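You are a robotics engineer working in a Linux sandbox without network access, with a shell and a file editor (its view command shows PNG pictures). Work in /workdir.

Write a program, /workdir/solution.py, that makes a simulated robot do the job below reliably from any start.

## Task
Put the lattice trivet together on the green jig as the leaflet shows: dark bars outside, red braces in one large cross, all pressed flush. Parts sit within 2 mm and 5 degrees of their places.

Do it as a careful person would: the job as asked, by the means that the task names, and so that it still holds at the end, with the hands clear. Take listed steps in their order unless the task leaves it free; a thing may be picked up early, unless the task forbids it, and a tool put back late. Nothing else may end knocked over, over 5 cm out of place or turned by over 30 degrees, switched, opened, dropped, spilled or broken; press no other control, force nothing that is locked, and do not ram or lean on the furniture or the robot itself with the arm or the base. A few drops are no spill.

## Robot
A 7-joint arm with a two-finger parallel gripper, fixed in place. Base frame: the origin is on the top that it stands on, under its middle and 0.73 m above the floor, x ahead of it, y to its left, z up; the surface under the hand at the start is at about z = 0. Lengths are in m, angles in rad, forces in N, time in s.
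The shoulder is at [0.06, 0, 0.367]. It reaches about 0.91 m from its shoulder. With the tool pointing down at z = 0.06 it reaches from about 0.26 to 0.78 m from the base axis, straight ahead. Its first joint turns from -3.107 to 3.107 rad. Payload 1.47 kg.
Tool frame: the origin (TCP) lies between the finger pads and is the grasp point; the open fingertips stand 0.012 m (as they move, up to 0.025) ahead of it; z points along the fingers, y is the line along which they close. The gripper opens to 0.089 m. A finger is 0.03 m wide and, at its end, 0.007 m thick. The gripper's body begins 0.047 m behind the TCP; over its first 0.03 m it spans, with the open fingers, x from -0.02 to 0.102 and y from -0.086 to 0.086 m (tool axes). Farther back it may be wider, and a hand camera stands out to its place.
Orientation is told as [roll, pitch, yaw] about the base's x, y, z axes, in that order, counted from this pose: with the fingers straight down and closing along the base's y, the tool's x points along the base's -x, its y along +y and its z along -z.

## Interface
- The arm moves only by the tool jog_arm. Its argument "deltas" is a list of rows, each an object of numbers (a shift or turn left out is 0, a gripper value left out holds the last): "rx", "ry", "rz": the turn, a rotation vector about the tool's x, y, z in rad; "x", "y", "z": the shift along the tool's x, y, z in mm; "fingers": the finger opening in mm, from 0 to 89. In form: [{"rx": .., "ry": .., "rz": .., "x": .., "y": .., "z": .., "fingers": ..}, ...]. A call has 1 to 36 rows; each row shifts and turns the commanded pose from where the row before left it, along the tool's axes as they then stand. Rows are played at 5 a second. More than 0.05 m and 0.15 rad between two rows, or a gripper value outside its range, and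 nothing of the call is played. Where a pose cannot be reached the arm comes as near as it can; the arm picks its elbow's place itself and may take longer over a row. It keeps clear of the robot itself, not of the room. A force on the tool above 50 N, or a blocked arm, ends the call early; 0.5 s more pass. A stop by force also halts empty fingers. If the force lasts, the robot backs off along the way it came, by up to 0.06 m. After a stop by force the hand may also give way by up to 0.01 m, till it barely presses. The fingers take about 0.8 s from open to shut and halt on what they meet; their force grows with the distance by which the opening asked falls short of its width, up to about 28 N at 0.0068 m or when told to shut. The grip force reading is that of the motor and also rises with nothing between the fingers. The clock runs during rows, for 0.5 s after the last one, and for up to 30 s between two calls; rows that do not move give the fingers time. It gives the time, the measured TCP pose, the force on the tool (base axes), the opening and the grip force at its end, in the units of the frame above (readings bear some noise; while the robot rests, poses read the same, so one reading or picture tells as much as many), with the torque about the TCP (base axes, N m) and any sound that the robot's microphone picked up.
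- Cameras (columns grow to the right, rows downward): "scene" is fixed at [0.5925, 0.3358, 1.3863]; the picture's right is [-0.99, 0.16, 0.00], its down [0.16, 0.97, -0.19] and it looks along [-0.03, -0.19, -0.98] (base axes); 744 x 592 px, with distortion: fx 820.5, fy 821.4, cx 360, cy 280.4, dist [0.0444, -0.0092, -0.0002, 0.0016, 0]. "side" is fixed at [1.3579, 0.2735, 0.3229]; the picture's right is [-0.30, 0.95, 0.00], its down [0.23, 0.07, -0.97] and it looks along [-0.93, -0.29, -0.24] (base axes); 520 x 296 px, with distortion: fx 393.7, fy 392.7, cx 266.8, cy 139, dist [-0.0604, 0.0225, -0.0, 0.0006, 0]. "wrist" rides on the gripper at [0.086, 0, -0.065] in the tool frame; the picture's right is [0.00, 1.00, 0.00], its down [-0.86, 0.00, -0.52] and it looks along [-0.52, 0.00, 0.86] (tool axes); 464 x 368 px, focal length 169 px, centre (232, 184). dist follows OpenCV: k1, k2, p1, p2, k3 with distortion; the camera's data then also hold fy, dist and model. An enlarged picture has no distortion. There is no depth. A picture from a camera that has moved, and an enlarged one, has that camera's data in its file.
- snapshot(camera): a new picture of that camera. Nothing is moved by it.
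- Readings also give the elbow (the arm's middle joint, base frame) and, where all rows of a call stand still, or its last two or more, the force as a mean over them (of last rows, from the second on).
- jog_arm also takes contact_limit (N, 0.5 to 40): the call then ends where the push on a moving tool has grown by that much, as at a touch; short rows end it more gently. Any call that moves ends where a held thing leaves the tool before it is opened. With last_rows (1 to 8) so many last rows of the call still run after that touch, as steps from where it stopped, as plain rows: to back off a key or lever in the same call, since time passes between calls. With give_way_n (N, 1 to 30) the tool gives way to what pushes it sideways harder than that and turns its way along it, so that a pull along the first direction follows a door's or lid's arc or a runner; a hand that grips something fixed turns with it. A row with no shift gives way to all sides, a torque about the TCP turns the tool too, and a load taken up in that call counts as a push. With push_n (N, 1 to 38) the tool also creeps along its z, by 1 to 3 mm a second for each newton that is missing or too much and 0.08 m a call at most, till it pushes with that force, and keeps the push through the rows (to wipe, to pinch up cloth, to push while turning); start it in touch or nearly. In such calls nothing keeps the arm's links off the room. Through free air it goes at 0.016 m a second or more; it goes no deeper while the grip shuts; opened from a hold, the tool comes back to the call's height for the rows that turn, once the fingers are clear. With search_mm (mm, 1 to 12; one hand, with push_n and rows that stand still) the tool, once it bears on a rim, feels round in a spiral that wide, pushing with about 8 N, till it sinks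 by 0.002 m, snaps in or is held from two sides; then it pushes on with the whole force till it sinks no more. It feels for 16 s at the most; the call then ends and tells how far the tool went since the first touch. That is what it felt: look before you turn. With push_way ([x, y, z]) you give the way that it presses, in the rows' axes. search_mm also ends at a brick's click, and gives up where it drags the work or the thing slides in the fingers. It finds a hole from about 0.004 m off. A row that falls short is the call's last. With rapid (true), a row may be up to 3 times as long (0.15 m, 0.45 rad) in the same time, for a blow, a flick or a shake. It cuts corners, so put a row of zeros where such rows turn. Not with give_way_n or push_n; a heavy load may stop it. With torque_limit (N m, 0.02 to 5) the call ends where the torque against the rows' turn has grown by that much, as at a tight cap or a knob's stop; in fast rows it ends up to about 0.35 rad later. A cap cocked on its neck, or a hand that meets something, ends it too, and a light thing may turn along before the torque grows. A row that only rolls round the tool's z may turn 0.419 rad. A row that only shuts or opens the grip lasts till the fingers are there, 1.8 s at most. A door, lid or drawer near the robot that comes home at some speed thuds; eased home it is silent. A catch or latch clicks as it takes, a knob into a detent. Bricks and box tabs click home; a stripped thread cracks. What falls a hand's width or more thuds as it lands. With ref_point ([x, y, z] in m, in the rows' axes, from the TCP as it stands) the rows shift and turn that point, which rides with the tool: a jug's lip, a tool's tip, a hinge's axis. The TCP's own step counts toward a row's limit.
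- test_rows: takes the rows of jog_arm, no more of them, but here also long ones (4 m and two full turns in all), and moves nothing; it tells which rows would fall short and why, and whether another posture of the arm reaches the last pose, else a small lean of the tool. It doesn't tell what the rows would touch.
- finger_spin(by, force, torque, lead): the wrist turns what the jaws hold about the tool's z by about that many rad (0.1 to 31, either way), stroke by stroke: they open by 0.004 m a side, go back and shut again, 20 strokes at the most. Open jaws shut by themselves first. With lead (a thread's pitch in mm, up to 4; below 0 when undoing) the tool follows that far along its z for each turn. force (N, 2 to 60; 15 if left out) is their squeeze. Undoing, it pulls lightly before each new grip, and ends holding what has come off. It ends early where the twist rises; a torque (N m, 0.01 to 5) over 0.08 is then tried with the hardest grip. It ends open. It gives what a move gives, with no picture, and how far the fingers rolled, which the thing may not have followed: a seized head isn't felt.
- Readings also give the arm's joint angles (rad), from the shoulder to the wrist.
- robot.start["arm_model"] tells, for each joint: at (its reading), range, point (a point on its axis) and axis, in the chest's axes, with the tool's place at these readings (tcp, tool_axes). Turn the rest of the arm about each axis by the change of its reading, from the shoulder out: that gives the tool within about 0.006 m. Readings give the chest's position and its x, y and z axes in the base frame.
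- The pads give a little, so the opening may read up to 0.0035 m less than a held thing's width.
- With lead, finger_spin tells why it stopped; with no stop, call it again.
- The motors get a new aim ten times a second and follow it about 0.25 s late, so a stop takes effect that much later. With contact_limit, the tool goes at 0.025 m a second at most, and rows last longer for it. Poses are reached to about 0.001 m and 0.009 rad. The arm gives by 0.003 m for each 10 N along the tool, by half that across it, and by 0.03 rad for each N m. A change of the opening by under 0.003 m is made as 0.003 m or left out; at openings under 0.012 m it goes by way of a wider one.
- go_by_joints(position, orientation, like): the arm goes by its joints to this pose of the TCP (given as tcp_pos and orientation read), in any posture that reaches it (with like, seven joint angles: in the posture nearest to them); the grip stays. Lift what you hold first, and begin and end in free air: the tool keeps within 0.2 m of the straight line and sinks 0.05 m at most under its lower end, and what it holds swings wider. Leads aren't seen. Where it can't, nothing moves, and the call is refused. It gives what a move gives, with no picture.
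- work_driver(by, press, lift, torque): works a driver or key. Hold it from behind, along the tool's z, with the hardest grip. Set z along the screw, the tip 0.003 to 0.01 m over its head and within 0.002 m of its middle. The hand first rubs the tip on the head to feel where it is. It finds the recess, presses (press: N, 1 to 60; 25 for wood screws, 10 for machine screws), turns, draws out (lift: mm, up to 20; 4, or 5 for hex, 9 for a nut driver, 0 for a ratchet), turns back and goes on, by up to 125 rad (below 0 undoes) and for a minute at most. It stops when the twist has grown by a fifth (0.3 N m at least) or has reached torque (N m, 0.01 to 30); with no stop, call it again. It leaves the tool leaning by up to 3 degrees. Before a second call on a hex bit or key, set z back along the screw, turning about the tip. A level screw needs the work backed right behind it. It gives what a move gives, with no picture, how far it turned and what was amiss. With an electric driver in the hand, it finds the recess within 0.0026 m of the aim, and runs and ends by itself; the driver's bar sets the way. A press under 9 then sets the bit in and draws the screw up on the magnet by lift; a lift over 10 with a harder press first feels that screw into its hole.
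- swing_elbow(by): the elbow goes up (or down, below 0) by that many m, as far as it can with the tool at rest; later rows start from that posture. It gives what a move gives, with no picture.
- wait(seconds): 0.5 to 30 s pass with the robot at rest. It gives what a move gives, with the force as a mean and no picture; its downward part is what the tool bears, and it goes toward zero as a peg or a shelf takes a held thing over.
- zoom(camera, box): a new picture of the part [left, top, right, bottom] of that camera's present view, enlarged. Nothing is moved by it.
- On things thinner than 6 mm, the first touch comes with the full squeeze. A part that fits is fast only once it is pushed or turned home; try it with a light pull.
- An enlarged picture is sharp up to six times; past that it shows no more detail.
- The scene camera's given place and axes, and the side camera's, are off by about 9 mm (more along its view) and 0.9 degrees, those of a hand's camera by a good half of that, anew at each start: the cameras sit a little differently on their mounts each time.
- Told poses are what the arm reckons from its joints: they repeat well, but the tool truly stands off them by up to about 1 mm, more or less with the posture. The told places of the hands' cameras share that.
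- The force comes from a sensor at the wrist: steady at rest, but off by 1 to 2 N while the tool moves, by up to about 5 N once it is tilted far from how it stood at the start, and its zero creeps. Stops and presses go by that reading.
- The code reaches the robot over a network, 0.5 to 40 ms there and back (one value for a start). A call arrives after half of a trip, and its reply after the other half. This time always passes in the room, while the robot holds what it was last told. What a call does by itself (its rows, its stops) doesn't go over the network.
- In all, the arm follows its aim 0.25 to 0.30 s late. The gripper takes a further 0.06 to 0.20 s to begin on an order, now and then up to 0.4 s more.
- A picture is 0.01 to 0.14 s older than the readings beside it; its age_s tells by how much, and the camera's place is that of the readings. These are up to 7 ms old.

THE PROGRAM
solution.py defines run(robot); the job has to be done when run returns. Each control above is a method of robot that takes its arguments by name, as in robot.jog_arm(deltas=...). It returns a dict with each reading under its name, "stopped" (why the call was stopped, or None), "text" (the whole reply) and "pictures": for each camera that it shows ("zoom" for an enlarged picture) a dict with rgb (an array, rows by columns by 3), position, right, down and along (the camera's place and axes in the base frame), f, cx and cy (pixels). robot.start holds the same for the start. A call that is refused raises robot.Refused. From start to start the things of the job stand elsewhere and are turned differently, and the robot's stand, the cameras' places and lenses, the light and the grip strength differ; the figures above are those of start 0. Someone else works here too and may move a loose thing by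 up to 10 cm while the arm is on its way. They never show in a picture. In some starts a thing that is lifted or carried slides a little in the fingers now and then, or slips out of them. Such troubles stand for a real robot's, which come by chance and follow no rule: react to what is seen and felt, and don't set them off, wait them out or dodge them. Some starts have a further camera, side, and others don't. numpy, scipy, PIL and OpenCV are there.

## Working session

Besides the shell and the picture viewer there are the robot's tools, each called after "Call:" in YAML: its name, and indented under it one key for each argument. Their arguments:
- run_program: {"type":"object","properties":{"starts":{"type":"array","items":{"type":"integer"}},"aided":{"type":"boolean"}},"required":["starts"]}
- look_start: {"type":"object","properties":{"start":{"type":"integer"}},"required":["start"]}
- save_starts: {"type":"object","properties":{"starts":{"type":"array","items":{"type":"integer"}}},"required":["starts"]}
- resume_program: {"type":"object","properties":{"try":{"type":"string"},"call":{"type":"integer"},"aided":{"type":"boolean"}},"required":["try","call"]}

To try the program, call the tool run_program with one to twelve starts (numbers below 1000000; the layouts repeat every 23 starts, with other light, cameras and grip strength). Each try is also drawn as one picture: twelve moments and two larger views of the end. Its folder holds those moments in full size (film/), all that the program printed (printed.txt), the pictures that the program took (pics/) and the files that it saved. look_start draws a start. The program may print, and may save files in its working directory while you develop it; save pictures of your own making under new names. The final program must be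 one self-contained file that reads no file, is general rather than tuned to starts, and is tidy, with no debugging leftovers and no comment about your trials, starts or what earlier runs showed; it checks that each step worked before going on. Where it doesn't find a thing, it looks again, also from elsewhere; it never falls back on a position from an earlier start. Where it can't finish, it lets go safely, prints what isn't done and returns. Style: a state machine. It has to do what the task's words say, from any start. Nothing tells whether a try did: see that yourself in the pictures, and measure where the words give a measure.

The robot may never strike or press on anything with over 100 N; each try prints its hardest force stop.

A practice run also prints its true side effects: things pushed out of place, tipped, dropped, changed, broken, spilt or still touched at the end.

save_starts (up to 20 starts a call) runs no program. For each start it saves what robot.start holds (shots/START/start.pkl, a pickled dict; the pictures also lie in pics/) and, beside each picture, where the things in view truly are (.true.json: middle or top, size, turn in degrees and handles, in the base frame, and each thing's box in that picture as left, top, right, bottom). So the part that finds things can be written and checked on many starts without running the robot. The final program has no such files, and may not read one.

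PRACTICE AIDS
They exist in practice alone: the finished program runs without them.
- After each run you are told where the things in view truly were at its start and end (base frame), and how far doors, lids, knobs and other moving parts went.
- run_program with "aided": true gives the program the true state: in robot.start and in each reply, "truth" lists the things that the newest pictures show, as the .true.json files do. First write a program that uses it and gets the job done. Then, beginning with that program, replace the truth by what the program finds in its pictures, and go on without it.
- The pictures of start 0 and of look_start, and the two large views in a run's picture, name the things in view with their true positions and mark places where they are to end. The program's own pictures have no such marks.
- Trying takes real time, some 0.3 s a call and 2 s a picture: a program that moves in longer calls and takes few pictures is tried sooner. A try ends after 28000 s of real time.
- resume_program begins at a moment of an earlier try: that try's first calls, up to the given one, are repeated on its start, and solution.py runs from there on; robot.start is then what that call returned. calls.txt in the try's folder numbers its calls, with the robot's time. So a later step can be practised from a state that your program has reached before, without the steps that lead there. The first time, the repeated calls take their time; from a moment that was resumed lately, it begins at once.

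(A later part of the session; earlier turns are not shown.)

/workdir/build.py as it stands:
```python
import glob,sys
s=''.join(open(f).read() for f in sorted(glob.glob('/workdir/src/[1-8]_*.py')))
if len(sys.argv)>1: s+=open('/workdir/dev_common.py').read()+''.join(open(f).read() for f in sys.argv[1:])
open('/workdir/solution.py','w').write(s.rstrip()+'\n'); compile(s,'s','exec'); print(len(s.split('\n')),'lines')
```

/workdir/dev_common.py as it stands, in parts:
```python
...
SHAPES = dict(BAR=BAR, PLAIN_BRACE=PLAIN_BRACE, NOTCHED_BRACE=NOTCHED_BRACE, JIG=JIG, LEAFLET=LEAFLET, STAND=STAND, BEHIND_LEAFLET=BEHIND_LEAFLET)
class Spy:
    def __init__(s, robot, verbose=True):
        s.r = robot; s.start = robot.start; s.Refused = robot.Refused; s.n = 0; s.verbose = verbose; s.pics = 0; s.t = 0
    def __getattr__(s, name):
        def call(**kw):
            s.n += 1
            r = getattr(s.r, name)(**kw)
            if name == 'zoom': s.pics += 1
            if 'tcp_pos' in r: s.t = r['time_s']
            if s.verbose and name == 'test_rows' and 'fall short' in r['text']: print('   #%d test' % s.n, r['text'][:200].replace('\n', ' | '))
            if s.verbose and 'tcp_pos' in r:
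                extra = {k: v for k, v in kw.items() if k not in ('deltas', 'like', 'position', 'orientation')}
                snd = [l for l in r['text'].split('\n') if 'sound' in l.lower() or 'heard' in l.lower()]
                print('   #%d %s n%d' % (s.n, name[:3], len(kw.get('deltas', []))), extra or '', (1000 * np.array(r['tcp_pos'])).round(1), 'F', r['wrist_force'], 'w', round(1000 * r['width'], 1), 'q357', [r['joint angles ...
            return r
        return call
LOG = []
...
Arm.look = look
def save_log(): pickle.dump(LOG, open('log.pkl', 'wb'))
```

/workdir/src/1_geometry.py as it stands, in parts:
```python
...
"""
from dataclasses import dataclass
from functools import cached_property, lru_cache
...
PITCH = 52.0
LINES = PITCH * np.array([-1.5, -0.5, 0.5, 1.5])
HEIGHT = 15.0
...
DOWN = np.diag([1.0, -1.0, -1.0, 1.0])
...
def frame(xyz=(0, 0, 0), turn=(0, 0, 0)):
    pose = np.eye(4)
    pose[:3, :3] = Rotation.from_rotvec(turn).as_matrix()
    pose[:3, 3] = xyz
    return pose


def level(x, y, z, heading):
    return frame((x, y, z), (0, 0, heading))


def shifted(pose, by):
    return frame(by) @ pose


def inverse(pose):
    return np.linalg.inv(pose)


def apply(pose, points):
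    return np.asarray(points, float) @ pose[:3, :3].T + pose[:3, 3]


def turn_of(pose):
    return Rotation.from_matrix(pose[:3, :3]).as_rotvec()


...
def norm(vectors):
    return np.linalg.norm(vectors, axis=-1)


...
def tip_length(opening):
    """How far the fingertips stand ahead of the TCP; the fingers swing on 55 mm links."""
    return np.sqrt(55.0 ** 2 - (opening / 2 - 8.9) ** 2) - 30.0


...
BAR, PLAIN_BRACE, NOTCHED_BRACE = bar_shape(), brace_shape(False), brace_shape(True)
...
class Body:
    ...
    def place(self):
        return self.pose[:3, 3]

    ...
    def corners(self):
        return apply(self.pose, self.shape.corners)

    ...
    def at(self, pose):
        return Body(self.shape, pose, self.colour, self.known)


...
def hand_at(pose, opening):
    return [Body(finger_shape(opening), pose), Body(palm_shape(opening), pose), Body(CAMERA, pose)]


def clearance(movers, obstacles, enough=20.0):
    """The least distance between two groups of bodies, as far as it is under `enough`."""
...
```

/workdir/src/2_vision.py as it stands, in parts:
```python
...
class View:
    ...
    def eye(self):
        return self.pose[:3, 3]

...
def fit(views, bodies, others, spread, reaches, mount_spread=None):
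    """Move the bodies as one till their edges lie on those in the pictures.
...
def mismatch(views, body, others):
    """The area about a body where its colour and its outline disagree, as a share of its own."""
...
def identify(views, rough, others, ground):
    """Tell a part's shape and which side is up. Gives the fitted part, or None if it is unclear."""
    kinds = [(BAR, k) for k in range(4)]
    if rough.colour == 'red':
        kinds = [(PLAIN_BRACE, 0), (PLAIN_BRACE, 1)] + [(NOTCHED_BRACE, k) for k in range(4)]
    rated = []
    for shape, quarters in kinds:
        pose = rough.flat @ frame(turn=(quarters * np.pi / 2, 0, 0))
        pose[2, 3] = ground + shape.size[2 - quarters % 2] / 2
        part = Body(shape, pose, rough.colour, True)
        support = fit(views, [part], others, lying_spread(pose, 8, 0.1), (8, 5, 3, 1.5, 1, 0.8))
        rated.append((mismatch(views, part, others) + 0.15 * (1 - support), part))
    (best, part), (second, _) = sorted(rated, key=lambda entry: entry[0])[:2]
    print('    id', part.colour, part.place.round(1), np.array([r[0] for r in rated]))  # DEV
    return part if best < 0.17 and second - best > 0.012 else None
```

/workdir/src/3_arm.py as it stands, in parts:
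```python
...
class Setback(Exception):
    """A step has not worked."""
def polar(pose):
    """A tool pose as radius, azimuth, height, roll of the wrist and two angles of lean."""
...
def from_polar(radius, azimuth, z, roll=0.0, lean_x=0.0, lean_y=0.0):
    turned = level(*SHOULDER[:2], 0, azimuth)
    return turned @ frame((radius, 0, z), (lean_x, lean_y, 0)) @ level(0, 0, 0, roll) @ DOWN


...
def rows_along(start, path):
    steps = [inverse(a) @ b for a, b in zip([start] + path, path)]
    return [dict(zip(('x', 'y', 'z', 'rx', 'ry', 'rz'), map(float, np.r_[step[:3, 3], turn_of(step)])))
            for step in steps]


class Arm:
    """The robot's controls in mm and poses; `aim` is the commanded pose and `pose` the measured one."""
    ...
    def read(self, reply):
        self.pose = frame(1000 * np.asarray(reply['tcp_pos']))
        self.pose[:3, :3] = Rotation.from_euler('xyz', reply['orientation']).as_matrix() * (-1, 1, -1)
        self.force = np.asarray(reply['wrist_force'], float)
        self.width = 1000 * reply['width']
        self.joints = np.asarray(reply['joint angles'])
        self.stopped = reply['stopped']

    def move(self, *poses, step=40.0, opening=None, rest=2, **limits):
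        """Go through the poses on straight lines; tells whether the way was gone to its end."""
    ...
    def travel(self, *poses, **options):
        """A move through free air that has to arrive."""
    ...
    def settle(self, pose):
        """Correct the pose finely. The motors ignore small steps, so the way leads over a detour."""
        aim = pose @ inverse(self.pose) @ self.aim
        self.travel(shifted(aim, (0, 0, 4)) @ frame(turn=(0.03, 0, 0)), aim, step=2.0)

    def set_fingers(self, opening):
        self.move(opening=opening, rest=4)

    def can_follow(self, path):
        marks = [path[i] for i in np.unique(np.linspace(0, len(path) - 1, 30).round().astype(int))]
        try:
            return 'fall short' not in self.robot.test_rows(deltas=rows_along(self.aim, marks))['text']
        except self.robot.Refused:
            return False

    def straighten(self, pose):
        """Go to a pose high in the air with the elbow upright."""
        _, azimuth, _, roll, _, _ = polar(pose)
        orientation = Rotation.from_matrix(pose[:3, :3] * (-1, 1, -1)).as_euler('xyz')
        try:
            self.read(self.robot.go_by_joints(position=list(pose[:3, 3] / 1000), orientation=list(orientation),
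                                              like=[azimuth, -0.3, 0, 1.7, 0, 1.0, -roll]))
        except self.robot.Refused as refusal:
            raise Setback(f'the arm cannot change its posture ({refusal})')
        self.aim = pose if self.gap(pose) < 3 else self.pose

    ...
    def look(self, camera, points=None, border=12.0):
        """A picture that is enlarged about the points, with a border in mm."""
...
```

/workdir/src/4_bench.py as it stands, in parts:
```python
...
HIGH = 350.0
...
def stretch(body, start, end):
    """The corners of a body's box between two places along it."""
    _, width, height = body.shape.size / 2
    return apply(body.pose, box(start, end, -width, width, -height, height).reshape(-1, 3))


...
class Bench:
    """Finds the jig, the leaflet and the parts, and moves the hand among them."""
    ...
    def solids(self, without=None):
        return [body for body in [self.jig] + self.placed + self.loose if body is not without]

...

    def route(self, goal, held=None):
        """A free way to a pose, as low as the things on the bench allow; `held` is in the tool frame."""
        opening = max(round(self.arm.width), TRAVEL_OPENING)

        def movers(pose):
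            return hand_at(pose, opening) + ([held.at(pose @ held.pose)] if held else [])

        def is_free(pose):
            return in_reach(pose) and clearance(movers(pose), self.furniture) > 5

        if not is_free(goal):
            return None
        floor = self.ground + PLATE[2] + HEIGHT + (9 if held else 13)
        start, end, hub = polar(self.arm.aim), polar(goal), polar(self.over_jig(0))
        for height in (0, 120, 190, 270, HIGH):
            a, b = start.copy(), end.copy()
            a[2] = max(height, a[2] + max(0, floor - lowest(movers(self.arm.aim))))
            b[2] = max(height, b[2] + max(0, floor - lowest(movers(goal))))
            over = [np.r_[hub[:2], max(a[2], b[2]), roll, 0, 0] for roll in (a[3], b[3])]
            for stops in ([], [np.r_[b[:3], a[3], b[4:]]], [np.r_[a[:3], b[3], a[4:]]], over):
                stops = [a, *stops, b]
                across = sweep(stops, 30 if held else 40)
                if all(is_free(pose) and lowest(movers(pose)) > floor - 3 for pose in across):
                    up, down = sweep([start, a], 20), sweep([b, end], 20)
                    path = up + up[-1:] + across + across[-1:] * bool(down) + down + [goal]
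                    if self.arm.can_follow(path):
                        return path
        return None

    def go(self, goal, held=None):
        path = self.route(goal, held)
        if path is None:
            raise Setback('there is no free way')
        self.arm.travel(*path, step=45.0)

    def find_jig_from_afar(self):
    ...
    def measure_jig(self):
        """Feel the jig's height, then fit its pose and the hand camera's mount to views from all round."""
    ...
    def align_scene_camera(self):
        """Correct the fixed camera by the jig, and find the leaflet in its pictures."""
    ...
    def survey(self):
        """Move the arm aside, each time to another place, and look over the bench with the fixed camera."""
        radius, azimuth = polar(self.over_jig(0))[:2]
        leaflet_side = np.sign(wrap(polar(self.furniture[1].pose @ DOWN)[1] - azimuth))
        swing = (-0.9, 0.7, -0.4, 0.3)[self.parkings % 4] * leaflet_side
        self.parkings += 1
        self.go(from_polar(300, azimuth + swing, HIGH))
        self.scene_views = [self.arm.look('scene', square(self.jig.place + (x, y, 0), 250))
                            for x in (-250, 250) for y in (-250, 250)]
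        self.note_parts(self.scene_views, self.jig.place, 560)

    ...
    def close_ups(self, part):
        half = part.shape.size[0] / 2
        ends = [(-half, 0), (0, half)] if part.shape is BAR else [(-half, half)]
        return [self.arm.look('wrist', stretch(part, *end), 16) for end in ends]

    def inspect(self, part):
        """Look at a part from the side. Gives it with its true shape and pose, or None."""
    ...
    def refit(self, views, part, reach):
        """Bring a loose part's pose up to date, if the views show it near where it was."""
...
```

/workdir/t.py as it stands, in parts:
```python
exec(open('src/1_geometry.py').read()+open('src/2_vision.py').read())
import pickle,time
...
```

```bash
cd /workdir; python3 - <<'E'
s=open('src/2_vision.py').read()
s=s.replace("best < 0.17 and second - best > 0.012","best < 0.13 and second - best > 0.018")
open('src/2_vision.py','w').write(s)
s=open('src/3_arm.py').read()
a=s.index("    def can_follow"); b=s.index("    def straighten")
s=s[:a]+'''    def try_out(self, path):
        """Whether the arm can follow a whole path, and whether it gets to the last pose."""
        marks = [path[i] for i in np.unique(np.linspace(0, len(path) - 1, 34).round().astype(int))]
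        try:
            verdict = self.robot.test_rows(deltas=rows_along(self.aim, marks))['text'].split('(')[0]
        except self.robot.Refused:
            return False, True
        fine = 'fall short' not in verdict
        return fine, fine or str(len(marks)) not in re.findall(r'\\d+', verdict)

'''+s[b:]
open('src/3_arm.py','w').write(s)
s=open('src/1_geometry.py').read().replace("from dataclasses import","import re\nfrom dataclasses import")
open('src/1_geometry.py','w').write(s)
s=open('src/4_bench.py').read()
s=s.replace("def route(self, goal, held=None):","def route(self, goal, held=None, then=()):")
s=s.replace("""                    if self.arm.can_follow(path):
                        return path
""","""                    follows, arrives = self.arm.try_out(path + list(then))
                    if follows or not arrives:
                        return path if follows else None
""")
s=s.replace("self.go(from_polar(300, azimuth + swing, HIGH))","self.go(from_polar(300, np.clip(azimuth + swing, -1.9, 1.9), HIGH))")
open('src/4_bench.py','w').write(s)
s=open('dev_common.py').read()
s=s.replace("class Spy:","""import builtins
_out = open('log.txt', 'w')
def print(*a, **k): builtins.print(*a, file=_out, flush=True)
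def say(*a): print(*a); builtins.print(*a)
class Pk(pickle.Pickler):
    def persistent_id(s, o):
        if isinstance(o, Shape): return next((k for k, v in SHAPES.items() if v is o), 'BAR')
        if isinstance(o, Spy): return 'robot'
        if isinstance(o, View): return 'none'
        if type(o).__module__ == Body.__module__ and isinstance(o, object) and not isinstance(o, type): return None
def freeze(o):
    if isinstance(o, Shape): return ('@shape', next((k for k, v in SHAPES.items() if v is o), 'BAR'))
    if isinstance(o, Body): return ('@body', freeze(o.shape), o.pose, o.colour, o.known)
    if isinstance(o, list): return [freeze(x) for x in o if not isinstance(x, View)]
    if isinstance(o, dict): return {k: freeze(x) for k, x in o.items()}
    return o if isinstance(o, (np.ndarray, int, float, str, type(None), np.floating, np.integer)) else '@skip'
def thaw(o):
    if isinstance(o, tuple): return SHAPES[o[1]] if o[0] == '@shape' else Body(thaw(o[1]), *o[2:])
    if isinstance(o, list): return [thaw(x) for x in o]
    if isinstance(o, dict): return {k: thaw(x) for k, x in o.items() if not (isinstance(x, str) and x == '@skip')}
    return o
CHECK = {}
def checkpoint(robot, **objs):
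    CHECK[robot.n] = {k: freeze({a: b for a, b in vars(o).items() if a not in ('first_pictures', 'steps')}) for k, o in objs.items()}
    print('CHECKPOINT', robot.n)
class Spy:""")
s=s[:s.index("class Pk(")]+s[s.index("def freeze"):]
s=s.replace("def save_log(): pickle.dump(LOG, open('log.pkl', 'wb'))","def save_log(): pickle.dump(LOG, open('log.pkl', 'wb')); pickle.dump(CHECK, open('check.pkl', 'wb'))")
s=s.replace("""                snd = [l for l in r['text'].split('\\n') if 'sound' in l.lower() or 'heard' in l.lower()]
""","""                snd = {k: v for k, v in r.items() if k not in ('stopped', 'text', 'time_s', 'tcp_pos', 'orientation', 'wrist_force', 'moment', 'width', 'grasp_force', 'joint angles', 'elbow', 'chest position', 'chest axes', 'pictures') and 'joints allow' not in k}
""").replace("'q357', [r['joint angles'][k] for k in (2, 4, 6)], ","'M', r['moment'], ")
open('dev_common.py','w').write(s)
E
cat > src/5_hand.py <<'E'
# ---------------------------------------------------------------- taking and setting down

APPROACH = 34.0
HALF_TURN = level(0, 0, 0, np.pi)


@dataclass
class Grasp:
    pose: np.ndarray
    opening: float
    path: list


def breadth(part):
    """How wide a lying part is."""
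    return np.ptp(apply(inverse(part.flat), part.corners)[:, 1])


class Handler:
    """Takes parts off the bench and keeps track of the one in the fingers."""

    def __init__(self, arm, bench):
        self.arm, self.bench = arm, bench
        self.held = None

    @property
    def carried(self):
        return self.held.at(self.arm.pose @ self.held.pose)

    def grasp_poses(self, part, depth):
        """Poses and openings that would grip a part, the plainest first."""
        top, bottom = part.corners[:, 2].max(), part.corners[:, 2].min()
        shifts = (0, -52, 52, -26, 26, -70, 70, -86, 86) if part.shape is BAR else (0, -8, 8, -16, 16)
        pitches, rolls = np.arange(-5, 6) * 0.13, np.arange(-4, 5) * 0.095
        options = [(0.15 * abs(shift) + 80 * abs(pitch) + 150 * abs(roll) + 40 * bool(pitch or roll) + 12 - play,
                    shift, pitch, roll, play)
                   for shift, pitch, roll, play in product(shifts, pitches, rolls, (12, 8, 5))]
        for _, shift, pitch, roll, play in sorted(options):
            opening = round(breadth(part)) + play
            axes = part.flat @ frame((shift, 0, top - 5 - part.place[2]), (roll, 0, 0)) @ frame(turn=(0, pitch, 0))
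            dip = 15 * abs(axes[2, 0]) + (opening / 2 + 7) * abs(axes[2, 1])
            sink = min(depth - 5 + dip, (top - 5 - dip - bottom - 1.5) / axes[2, 2])
            poses = [axes @ flip @ DOWN @ frame((0, 0, sink - tip_length(opening))) for flip in (np.eye(4), HALF_TURN)]
            for pose in sorted(filter(in_reach, poses), key=lambda pose: abs(polar(pose)[3])):
                yield pose, opening

    def has_room(self, pose, opening, part):
        hand = hand_at(pose, opening)
        return clearance(hand, self.bench.solids(part), 2) > 1.5 and clearance(hand, self.bench.furniture, 5) > 4

    def plan_grasp(self, part, depth):
        refusals = 0
        for pose, opening in self.grasp_poses(part, depth):
            if self.has_room(pose, opening, part):
                path = self.bench.route(pose @ frame((0, 0, -APPROACH)), then=[pose])
                if path:
                    return Grasp(pose, opening, path)
                refusals += 1
                if refusals > 60:
                    break
        return None

    def take(self, part, grasp):
        """Go over a part, make sure that it still lies there, grip it and lift it."""
        arm, bench = self.arm, self.bench
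        arm.travel(*grasp.path, step=45.0, opening=grasp.opening)
        views = bench.close_ups(part)
        relative = inverse(part.flat) @ grasp.pose
        if not bench.refit(views, part, 5):
            part.known = False
            raise Setback('the part is not where it was')
        pose = part.flat @ relative
        arm.settle(pose @ frame((0, 0, -16)))
        if not arm.move(arm.aim @ frame((0, 0, 16)), step=2.0, contact_limit=6):
            arm.move(arm.aim @ frame((0, 0, -APPROACH)))
            part.known = False
            raise Setback('the fingers met something on their way down')
        arm.move(opening=0.0, rest=1)
        if abs(arm.width - breadth(part)) > 4.5:
            arm.set_fingers(grasp.opening)
            arm.move(arm.aim @ frame((0, 0, -APPROACH)))
            part.known = False
            raise Setback('the fingers did not close on the part')
        bench.loose.remove(part)
        self.held = part.at(between_fingers(inverse(arm.pose) @ part.pose))
        arm.move(shifted(arm.aim, (0, 0, 6)), shifted(arm.aim, (0, 0, 36)), step=6.0)
        self.measure_held(bench.close_ups(self.carried))

    def measure_held(self, views):
        part, others = self.carried, self.bench.solids()
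        spread = np.r_[np.abs(self.held.pose[:3, :3].T) @ (3, 0.7, 3), np.abs(self.held.pose[:3, :3].T) @ (0.01, 0.05, 0.01)]
        support = fit(views, [part], others, spread, (4, 2, 1.2, 0.8, 0.8))
        wrong = mismatch(views, part, others)
        new = inverse(self.arm.pose) @ part.pose
        print('    held', round(support, 2), round(wrong, 3), new[:3, 3], 'd', (new - self.held.pose)[:3, 3], 1000 * turn_of(new @ inverse(self.held.pose)))  # DEV
        self.held.pose = new


def between_fingers(pose):
    """Where a part at this pose in the tool frame comes to be once the fingers have closed on it."""
    normal = pose[:3, np.abs(pose[1, :3]).argmax()]
    turn = np.cross(normal * np.sign(normal[1]), (0, 1, 0))
    pose = frame(turn=turn * np.arcsin(norm(turn)) / max(norm(turn), 1e-9)) @ pose @ np.eye(4)
    return pose


E
python3 - <<'E'
s=open('/workdir/src/5_hand.py').read()
s=s.replace("""    pose = frame(turn=turn * np.arcsin(norm(turn)) / max(norm(turn), 1e-9)) @ pose @ np.eye(4)
    return pose
""","""    squared = frame(turn=turn * np.arcsin(norm(turn)) / max(norm(turn), 1e-9)) @ pose
    squared[:3, 3] = pose[:3, 3] * (1, 0, 1)
    return squared
""")
open('/workdir/src/5_hand.py','w').write(s)
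E
cat > src/6_job.py <<'E'
# ---------------------------------------------------------------- the job

@dataclass
class Step:
    name: str
    part: Body
    entry: float
    depth: float


def leaflet_steps():
    """The parts in the leaflet's order: each in the jig's frame, with the height at which it
    enters its place and how far the fingers may reach down its sides."""
    steps = []
    for layer, heading, side_up, entry, depth in (('lower', 0, np.eye(4), 6, 10), ('upper', np.pi / 2, DOWN, HEIGHT, 7.5)):
        for colour, line in zip(('dark', 'dark', 'light', 'light'), LINES[[0, 3, 1, 2]]):
            pose = level(0, 0, HEIGHT / 2, heading) @ frame((0, line, 0)) @ side_up
            steps.append(Step(f'{layer} {colour} bar', Body(BAR, pose, colour), entry, depth))
    for name, heading, side_up in (('lower', np.pi / 4, np.eye(4)), ('upper', -np.pi / 4, DOWN)):
        pose = level(0, 0, HEIGHT / 2, heading) @ side_up
        steps.append(Step(f'{name} middle brace', Body(NOTCHED_BRACE, pose, 'red'), HEIGHT, 6.5))
    for x, y in product((-PITCH, PITCH), repeat=2):
        pose = level(x, y, HEIGHT / 2, np.arctan2(y, x))
        steps.append(Step('corner brace', Body(PLAIN_BRACE, pose, 'red'), HEIGHT, 6.5))
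    return steps


def is_kind(part, wanted):
    upright = part.pose[2, 2] * wanted.pose[2, 2]
    return (part.known and part.colour == wanted.colour and part.shape is wanted.shape
            and (abs(upright) if part.shape is PLAIN_BRACE else upright) > 0.9)


E
cat > dev_c.py <<'E'
def run(robot):
    t0=time.time(); robot=Spy(robot); arm=Arm(robot); b=Bench(arm); h=Handler(arm,b)
    try:
        b.find_jig_from_afar(); b.measure_jig(); b.align_scene_camera(); b.survey()
        steps=leaflet_steps()
        for step in steps[:6]:
            checkpoint(robot,arm=arm,bench=b)
            print('STEP',step.name)
            while True:
                c=[p for p in b.loose if is_kind(p,step.part)]
                if c: break
                c=[p for p in b.loose if not p.known and p.colour==step.part.colour]
                b.inspect(min(c,key=lambda p:norm(p.place-b.jig.place)))
            p=c[0]; g=h.plan_grasp(p,step.depth); print('grasp',polar(g.pose),g.opening,(inverse(p.flat)@g.pose)[:3,3])
            h.take(p,g)
            T=b.jig.pose@step.part.pose
            flip=min((np.eye(4),HALF_TURN),key=lambda f:abs(polar(T@f@inverse(h.held.pose))[3]))
            b.go(shifted(T@flip@inverse(h.held.pose),(0,0,step.entry+5)),h.held)
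            for k in range(2):
                part=h.carried
                views=[arm.look('wrist',stretch(h.carried,*e),22) for e in (((20,98),(-30,30)) if h.held.pose[0,0]>0 else ((-98,-20),(-30,30)))]+[arm.look('wrist')]
                h.measure_held(views)
                group=[x.at(x.pose) for x in [b.jig]+b.placed]
                s=fit(views,group,[h.carried]+b.loose,(1.5,1.5,0.7,0.002,0.002,0.003),(2,1.2,0.8,0.8))
                d=inverse(b.jig.pose)@group[0].pose; print('    group',round(s,2),d[:3,3],1000*turn_of(d))
                T=group[0].pose@step.part.pose@flip
                e=inverse(T)@h.carried.pose; print('    err',e[:3,3],1000*turn_of(e))
                if k==0: arm.settle(shifted(T@inverse(h.held.pose),(0,0,step.entry+5)))
            seat=(T@inverse(h.held.pose))[2,3]
            for lim in (4,10,20):
                arm.move(shifted(arm.aim,(0,0,seat-8-arm.aim[2,3])),step=1.0,contact_limit=lim)
                print('  above seat',arm.pose[2,3]-seat,'aim',arm.aim[2,3]-seat)
            arm.set_fingers(22.); arm.travel(shifted(arm.aim,(0,0,50)))
            q=step.part.at(b.jig.pose@step.part.pose); b.placed.append(q); b.close_ups(q)
    except Exception: say(traceback.format_exc()[-900:])
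    save_log()
    say('time',time.time()-t0,'cpu',time.process_time(),'calls',robot.n,'pics',robot.pics,'t',robot.t)
E
python3 build.py dev_c.py
```

```text
1204 lines
```

Call:
run_program:
  starts: [7]

```text
start 7: the program ran to its end; ended at 281 s after 244 calls; force stops 0; side effects: none; picture: runs/012_start7/film.png
truly, at the start (base frame, m): 
truly, at the end (base frame, m): 
time 235.61106300354004 cpu 35.14874128 calls 244 pics 125 t 280.7
```

```bash
cd /workdir; sed -n '/STEP/,$p' runs/012_start7/log.txt | cut -c1-200 | head -70
```

```text
STEP lower dark bar
   #35 jog n14  [ 235.7 -236.2  106.2] F [-0.1, 0.0, 0.0] w 23.9 M [-0.01, 0.0, 0.0] t 42.9  {'mean force': [-0.2, -0.29, -0.18]}
    refit light 0.55 0.122 [2.672 2.527 0.519]
    refit light 0.12 0.302 [-11.367  -7.947   0.203]
    id dark [ 217.9 -234.1    7.3] [0.165 0.145 0.006 0.228]
   #40 jog n15  [ 641.  -423.2   86.9] F [-0.1, 0.0, -0.1] w 23.9 M [0.01, -0.02, 0.0] t 48.1  {'mean force': [0.5, -0.2, -0.17]}
    refit red 0.93 0.0 [-1.044  0.74  -0.221]
    refit red 0.98 0.0 [-0.562  0.063  0.288]
    refit red 0.0 0.0 [-0.006  0.008 -0.001]
    id dark [ 663.9 -315.7    8. ] [0.03  0.109 0.143 0.383]
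grasp [681.434  -0.482  30.629   0.437   0.      0.   ] 24 [ 0.     0.    22.642]
   #45 jog n8  [ 662.6 -315.6   65.7] F [-0.2, 0.1, 0.0] w 23.9 M [-0.02, -0.03, -0.01] t 51.6  {'mean force': [-0.16, 0.04, 0.02]}
    refit dark 0.94 0.004 [-0.111  0.351  0.698]
   #48 jog n12  [ 663.9 -316.    46.6] F [0.0, 0.1, -0.1] w 23.9 M [-0.01, -0.01, -0.01] t 54.8  {'mean force': [-0.08, 0.1, -0.01]}
   #49 jog n10 {'contact_limit': 6} [ 663.9 -315.6   30.8] F [-0.3, 0.0, 0.0] w 23.9 M [0.01, -0.05, -0.01] t 57.4  {'mean force': [-0.11, -0.01, 0.08]}
   #50 jog n1  [ 663.9 -315.6   30.9] F [0.0, -0.1, 0.2] w 12.0 M [0.02, 0.0, -0.01] t 58.6  {'mean force': [-0.16, 0.04, 0.19]}
   #51 jog n9  [ 664.3 -315.8   67. ] F [-0.1, 0.0, 0.0] w 12.0 M [0.0, -0.03, -0.01] t 60.9  {'mean force': [-0.1, 0.01, -0.08]}
    held 0.81 0.05 [-0.145  0.078 22.83 ] d [-0.099  0.078  0.615] [-2.323 -1.651  1.261]
   #55 jog n15  [ 397.9 -221.4   53.2] F [-0.1, -0.1, -0.2] w 12.0 M [0.02, -0.03, -0.02] t 64.8  {'mean force': [0.12, -0.04, -0.33]}
    held 0.7 0.028 [-0.903  0.081 22.697] d [-0.758  0.002 -0.133] [-0.712  9.314 -0.684]
    group 0.66 [-0.023 -0.134  0.164] [-0.85  -1.305  0.746]
    err [ 1.663  1.067 10.868] [3.307 7.388 6.476]
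   #59 jog n7  [ 400.  -220.7   53.4] F [0.0, 0.0, -0.2] w 12.0 M [0.01, 0.01, -0.01] t 67.5  {'mean force': [-0.06, -0.03, -0.05]}
    held 0.69 0.033 [-1.616  0.084 22.943] d [-0.713  0.003  0.246] [-0.709  1.512 -0.173]
    group 0.65 [-0.084 -0.043 -0.046] [ 0.422 -0.873  0.556]
    err [ 0.499  0.288 11.146] [ 2.466  1.685 -2.13 ]
   #63 jog n22 {'contact_limit': 4} [ 400.4 -220.9   47.7] F [-0.7, 0.3, 0.6] w 12.0 M [0.0, -0.05, 0.02] t 70.2 stopped in row 7: the force on the tool changed by as much as was asked; the commanded 
  above seat 5.449694796164167 aim 5.3719462380127965
   #64 jog n16 {'contact_limit': 10} [ 400.1 -220.9   47.2] F [-0.5, 0.2, 0.3] w 12.0 M [0.0, -0.03, 0.01] t 71.8 stopped in row 5: the force on the tool changed by as much as was asked; the commanded
  above seat 4.9496947961641595 aim 4.894376729512338
   #65 jog n15 {'contact_limit': 20} [ 399.6 -220.9   45.4] F [-0.6, 0.5, 1.1] w 12.0 M [0.04, -0.05, -0.03] t 74.4 stopped in row 10: the force on the tool changed by as much as was asked; the comman
  above seat 3.1496947961641695 aim 2.910626463433516
   #66 jog n4  [ 399.7 -220.9   45.4] F [0.1, 0.0, 0.0] w 22.1 M [0.0, 0.01, -0.01] t 76.2  {'mean force': [-0.18, 0.07, 0.2]}
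   #67 jog n4  [ 400.5 -220.8   94.7] F [0.1, -0.1, 0.3] w 22.1 M [0.01, 0.02, -0.01] t 77.5  {'mean force': [-0.15, 0.06, 0.41]}
CHECKPOINT 69
STEP lower dark bar
   #71 jog n11  [ 679.  -309.9   85.5] F [0.0, 0.0, -0.2] w 25.2 M [0.01, -0.01, -0.01] t 80.5  {'mean force': [0.32, -0.18, -0.04]}
    refit light 0.98 0.008 [-0.689 -0.818 -0.003]
    id dark [ 692.8 -203.3    8.1] [0.039 0.266 0.144 0.198]
grasp [664.665  -0.311  30.715   0.336   0.      0.   ] 24 [-0.    -0.    22.625]
   #76 jog n8  [ 692.4 -203.7   63.7] F [0.1, 0.1, 0.0] w 25.2 M [-0.01, 0.02, -0.01] t 84.1  {'mean force': [0.06, -0.1, -0.02]}
    refit dark 0.91 0.006 [0.331 0.185 0.419]
   #79 jog n11  [ 692.8 -202.7   48.1] F [0.1, 0.0, -0.1] w 25.2 M [0.01, 0.0, -0.01] t 87.1  {'mean force': [0.01, -0.07, 0.05]}
   #80 jog n10 {'contact_limit': 6} [ 692.9 -202.6   31.3] F [-0.1, -0.1, 0.2] w 25.2 M [0.02, -0.01, -0.01] t 89.7  {'mean force': [-0.03, -0.01, 0.2]}
   #81 jog n1  [ 692.9 -202.5   31.3] F [0.0, 0.0, 0.5] w 12.0 M [0.01, -0.01, -0.02] t 90.8  {'mean force': [-0.07, 0.04, 0.29]}
   #82 jog n8  [ 692.6 -202.9   67.4] F [0.0, 0.0, -0.3] w 12.0 M [0.0, 0.0, -0.02] t 93.0  {'mean force': [-0.07, 0.04, -0.21]}
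    held 0.87 0.011 [ 0.331  0.08  22.584] d [ 0.204  0.08  -0.204] [-4.053  0.785  0.425]
   #86 jog n18  [ 397.9 -376.4   52.4] F [0.0, -0.1, -0.2] w 12.0 M [0.03, 0.0, 0.0] t 97.4  {'mean force': [-0.04, -0.26, -0.32]}
    held 0.9 0.056 [ 1.06   0.094 22.125] d [ 0.728  0.013 -0.459] [-1.684  2.684 -0.282]
    group 0.62 [-0.169  0.165  0.011] [-0.012 -1.398  0.19 ]
    err [ 0.019  0.403 10.8  ] [3.329 0.497 3.417]
   #90 jog n7  [ 397.9 -376.8   52.8] F [-0.2, -0.2, -0.3] w 12.0 M [0.04, -0.02, -0.01] t 100.2  {'mean force': [-0.2, -0.24, -0.18]}
    held 0.91 0.063 [ 1.044  0.089 22.084] d [-0.015 -0.005 -0.041] [-1.291 -0.7   -0.185]
    group 0.66 [-0.18   0.179 -0.045] [ 0.01  -1.824  0.103]
    err [ 0.09   0.002 11.301] [ 1.547 -3.74  -2.635]
   #94 jog n22 {'contact_limit': 4} [ 398.7 -376.5   42.9] F [-0.3, 0.0, 0.7] w 12.0 M [0.02, -0.01, -0.01] t 104.0 stopped in row 13: the force on the tool changed by as much as was asked; the comman
  above seat 1.396212543627179 aim 1.3777441168493283
   #95 jog n12 {'contact_limit': 10} [ 398.7 -376.5   42.9] F [0.1, -0.3, 0.4] w 12.0 M [0.04, 0.01, 0.02] t 105.9 stopped in row 7: the force on the tool changed by as much as was asked; the commande
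  above seat 1.396212543627179 aim 0.9088569110068647
   #96 jog n11 {'contact_limit': 20} [ 398.8 -376.6   42.9] F [-0.2, 0.2, 1.3] w 12.0 M [0.06, 0.02, 0.06] t 108.5 stopped in row 10: the force on the tool changed by as much as was asked; the command
  above seat 1.396212543627179 aim 0.4139204159509262
   #97 jog n4  [ 398.9 -376.6   42.9] F [-0.1, -0.1, 0.1] w 22.1 M [0.03, -0.02, 0.0] t 110.2  {'mean force': [-0.11, -0.05, 0.3]}
   #98 jog n4  [ 398.7 -377.2   93. ] F [-0.1, -0.3, 0.1] w 22.1 M [0.05, -0.03, -0.01] t 111.6  {'mean force': [-0.29, -0.03, 0.32]}
CHECKPOINT 100
STEP lower light bar
   #102 jog n14  [ 494.8 -462.9  105.4] F [0.2, -0.1, 0.0] w 25.2 M [0.02, 0.03, -0.01] t 115.3  {'mean force': [0.03, -0.22, 0.12]}
    refit red 0.83 0.027 [-1.809  1.516  0.388]
    id light [ 446.3 -452.9    8.5] [0.018 0.214 0.137 0.096]
grasp [595.214  -0.865  31.097   1.1     0.      0.   ] 24 [ 0.     0.    22.594]
   #107 jog n16  [ 446.5 -453.1   65.6] F [-0.1, -0.3, 0.1] w 25.2 M [0.06, -0.01, 0.0] t 120.5  {'mean force': [-0.05, -0.09, 0.08]}
```

```bash
cd /workdir && ls && wc -l src/* && cat src/1_geometry.py
```

```text
C0.pkl
base.py
build.py
cal.pkl
cal0.py
cal1.py
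cal2.py
colours.pkl
dev_a.py
dev_b.py
dev_c.py
dev_common.py
geo.py
lib.py
mont.py
pics
runs
shots
show.py
solution.py
src
start0
t.py
t2.py
t3.py
t4.py
t5.py
t6.py
  255 src/1_geometry.py
  322 src/2_vision.py
  157 src/3_arm.py
  243 src/4_bench.py
  107 src/5_hand.py
   33 src/6_job.py
 1117 total
"""Put the lattice trivet together on the green jig, in the order of the leaflet.

Lengths are in mm and poses are 4x4 matrices in the base frame. A part's frame
lies at its middle, with x along it and z toward its notches. The jig's frame
lies on the middle of its plate, with x along the lower bars.
"""
import re
from dataclasses import dataclass
from functools import cached_property, lru_cache
from itertools import product

import cv2
import numpy as np
from scipy.ndimage import gaussian_filter1d
from scipy.spatial.transform import Rotation

PITCH = 52.0
LINES = PITCH * np.array([-1.5, -0.5, 0.5, 1.5])
HEIGHT = 15.0
PLATE = np.array([240.0, 220.0, 12.0])
LEAFLET_WIDTH, LEAFLET_LENGTH, LEAFLET_SLOPE = 425.0, 305.0, np.radians(60)
SHOULDER = np.array([60.0, 0.0, 367.0])
DOWN = np.diag([1.0, -1.0, -1.0, 1.0])


# ---------------------------------------------------------------- geometry

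def frame(xyz=(0, 0, 0), turn=(0, 0, 0)):
    pose = np.eye(4)
    pose[:3, :3] = Rotation.from_rotvec(turn).as_matrix()
    pose[:3, 3] = xyz
    return pose


def level(x, y, z, heading):
    return frame((x, y, z), (0, 0, heading))


def shifted(pose, by):
    return frame(by) @ pose


def inverse(pose):
    return np.linalg.inv(pose)


def apply(pose, points):
    return np.asarray(points, float) @ pose[:3, :3].T + pose[:3, 3]


def turn_of(pose):
    return Rotation.from_matrix(pose[:3, :3]).as_rotvec()


def heading_of(pose):
    return np.arctan2(pose[1, 0], pose[0, 0])


def wrap(angle):
    return (angle + np.pi) % (2 * np.pi) - np.pi


def norm(vectors):
    return np.linalg.norm(vectors, axis=-1)


def prism(outline, low, high, axis):
    """The two caps of a convex outline that is drawn out along an axis."""
    outline = np.array(outline, float)
    return np.array([np.insert(outline, axis, end, axis=1) for end in (low, high)])


def box(x0, x1, y0, y1, z0, z1):
    return prism([(x0, y0), (x1, y0), (x1, y1), (x0, y1)], z0, z1, 2)


def tooth(a, b, base, top, chamfer):
    return [(a, base), (b, base), (b, top - chamfer), (b - chamfer, top),
            (a + chamfer, top), (a, top - chamfer)]


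def between_slots(end, slot):
    marks = [-end] + [line + side * slot / 2 for line in LINES for side in (-1, 1)] + [end]
    return zip(marks[::2], marks[1::2])


class Shape:
    """A union of convex solids, with points strung along their edges."""

    def __init__(self, solids, spacing=3.0):
        self.solids = solids
        self.corners = np.concatenate([solid.reshape(-1, 3) for solid in solids])
        self.size = np.ptp(self.corners, axis=0)
        faces, points, tangents = [], [], []
        for solid in solids:
            ahead = np.roll(solid, -1, axis=1)
            cap = np.cross(solid[0, 1] - solid[0, 0], solid[0, 2] - solid[0, 0])
            normals = np.vstack([np.cross(ahead[0] - solid[0], solid[1] - solid[0]), cap, cap])
            spots = np.vstack([solid[0], solid[:, 0]])
            outward = np.sign(((spots - solid.mean((0, 1))) * normals).sum(1))
            normals *= (outward / norm(normals))[:, None]
            faces.append(np.c_[normals, (normals * spots).sum(1)])
            for a, b in zip(np.vstack([*solid, solid[0]]), np.vstack([*ahead, solid[1]])):
                count = int(norm(b - a) / spacing + 0.1)
                points += [a + (b - a) * (i + 0.5) / count for i in range(count)]
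                tangents += [(b - a) / norm(b - a)] * count
        most = max(map(len, faces))
        self.faces = np.array([np.pad(f, ((0, most - len(f)), (0, 0)), 'edge') for f in faces])
        self.points, self.tangents = np.array(points), np.array(tangents)
        self.skin = np.vstack([self.points, self.corners])

    def cast(self, origin, rays):
        """How far each ray runs till it meets the shape, and the normal there."""
        slope = np.tensordot(rays, self.faces[..., :3], (1, 2))
        slope[np.abs(slope) < 1e-12] = 1e-12
        run = (self.faces[..., 3] - self.faces[..., :3] @ origin) / slope
        entering = np.where(slope < 0, run, -np.inf)
        enter, leave = entering.max(2), np.where(slope > 0, run, np.inf).min(2)
        enter[(enter > leave) | (enter < 0)] = np.inf
        index, solid = np.arange(len(rays)), enter.argmin(1)
        return enter[index, solid], self.faces[solid, entering[index, solid].argmax(1), :3]

    def distance(self, points):
        """How far outside the shape each point lies at least; negative inside."""
        return (np.tensordot(points, self.faces[..., :3], (1, 2)) - self.faces[..., 3]).max(2).min(1)


def bar_shape():
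    top, floor = HEIGHT / 2, HEIGHT / 2 - 8
    teeth = [prism(tooth(a, b, floor, top, 1.0), -5.9, 5.9, 1) for a, b in between_slots(97.9, 12.7)]
    return Shape([box(-97.9, 97.9, -5.9, 5.9, -top, floor)] + teeth)


def brace_shape(notched):
    top, floor = HEIGHT / 2, HEIGHT / 2 - 8
    outline = [(22.8, -4.9), (27.5, 0), (22.8, 4.9), (-22.8, 4.9), (-27.5, 0), (-22.8, -4.9)]
    if not notched:
        return Shape([prism(outline, -top, top, 2)], 2.0)
    half = np.array(outline[:3] + [(5.5, 4.9), (5.5, -4.9)])
    return Shape([prism(outline, -top, floor, 2), prism(half, floor, top, 2), prism(-half, floor, top, 2)], 2.0)


def jig_shape():
    x, y = PLATE[:2] / 2 - 0.6
    solids = [box(-x, x, -y, y, -PLATE[2], 0)]
    for side in (-1, 1):
        rail = np.array([(98.25, 0), (108.3, 0), (108.3, 6), (99.75, 6), (98.25, 4.5)]) * (side, 1)
        solids.append(prism(rail, -94.05, 94.05, 1))
        solids += [prism(tooth(a, b, 0, 6, 1.5), side * 87.2, side * 97.9, 0)
                   for a, b in between_slots(94.05, 12.5)]
    return Shape(solids)


def leaflet_shape():
    """The leaflet on its stand; the frame lies on its front edge, with y toward the back."""
    back, top = LEAFLET_LENGTH * np.cos(LEAFLET_SLOPE), LEAFLET_LENGTH * np.sin(LEAFLET_SLOPE)
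    wedge = [(-6, 0), (back + 40, 0), (back + 40, top + 15), (back - 20, top + 15)]
    return Shape([prism(wedge, -LEAFLET_WIDTH / 2 - 8, LEAFLET_WIDTH / 2 + 8, 0)], 20)


def tip_length(opening):
    """How far the fingertips stand ahead of the TCP; the fingers swing on 55 mm links."""
    return np.sqrt(55.0 ** 2 - (opening / 2 - 8.9) ** 2) - 30.0


@lru_cache(maxsize=None)
def finger_shape(opening, margin=0.0):
    gap, tip = opening / 2, tip_length(opening)
    solids = []
    for side in (-1, 1):
        for thick, end in ((7, tip), (13, tip - 14)):
            solids.append(box(-15 - margin, 15 + margin, side * (gap - margin / 2),
                              side * (gap + thick + margin), tip - 42, end + margin))
    return Shape(solids, 4.0)


@lru_cache(maxsize=None)
def palm_shape(opening):
    """Knuckles, body, camera and wrist, in the tool frame."""
    gap, tip = opening / 2, tip_length(opening)
    bulge = 57 + 0.33 * opening
    knuckle = np.array([(gap, tip - 40), (gap + 19, tip - 40), (bulge, -54), (bulge, -62), (52, -85), (gap / 2, -85)])
    return Shape([prism(knuckle, -17, 17, 0), prism(knuckle * (-1, 1), -17, 17, 0),
                  prism([(-24, -52), (24, -52), (40, -150), (-40, -150)], -54, 54, 1),
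                  box(-62, -36, -22, 22, -135, -90), box(-50, 50, -50, 50, -290, -150)], 12.0)


BAR, PLAIN_BRACE, NOTCHED_BRACE = bar_shape(), brace_shape(False), brace_shape(True)
JIG, LEAFLET = jig_shape(), leaflet_shape()
CAMERA = Shape([box(68, 104, -14, 14, -84, -46)], 12.0)
BEHIND_LEAFLET = Shape([box(-900, 900, 200, 400, 0, 900)], 400)
STAND = Shape([box(-170, 132, -125, 235, 60, 102), box(-10, 126, -66, 66, 0, 440)], 50)


@dataclass(eq=False)
class Body:
    shape: Shape
    pose: np.ndarray
    colour: str = 'other'
    known: bool = False

    @property
    def place(self):
        return self.pose[:3, 3]

    @property
    def corners(self):
        return apply(self.pose, self.shape.corners)

    @property
    def flat(self):
        """The level frame at its middle."""
        return level(*self.place, heading_of(self.pose))

    def distance(self, points):
        return self.shape.distance(apply(inverse(self.pose), points))

    def at(self, pose):
        return Body(self.shape, pose, self.colour, self.known)


def cast(bodies, origin, rays):
    """For each ray: the distance to the first body, the normal there and that body's index."""
    runs, normals, hit = np.full(len(rays), 1e6), np.zeros((len(rays), 3)), np.full(len(rays), -1)
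    for index, body in enumerate(bodies):
        axes = body.pose[:3, :3]
        run, normal = body.shape.cast((origin - body.place) @ axes, rays @ axes)
        nearer = run < runs
        runs[nearer], normals[nearer], hit[nearer] = run[nearer], normal[nearer] @ axes.T, index
    return runs, normals, hit



def hand_at(pose, opening):
    return [Body(finger_shape(opening), pose), Body(palm_shape(opening), pose), Body(CAMERA, pose)]


def clearance(movers, obstacles, enough=20.0):
    """The least distance between two groups of bodies, as far as it is under `enough`."""
    least = enough
    boxes = [(corners.min(0), corners.max(0)) for corners in (body.corners for body in obstacles)]
    for mover in movers:
        corners = mover.corners
        low, high = corners.min(0), corners.max(0)
        for obstacle, (other_low, other_high) in zip(obstacles, boxes):
            if max((low - other_high).max(), (other_low - high).max()) < least:
                for a, b in ((mover, obstacle), (obstacle, mover)):
                    least = min(least, a.distance(apply(b.pose, b.shape.skin)).min())
    return least


def lowest(bodies):
    return min(body.corners[:, 2].min() for body in bodies)
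```

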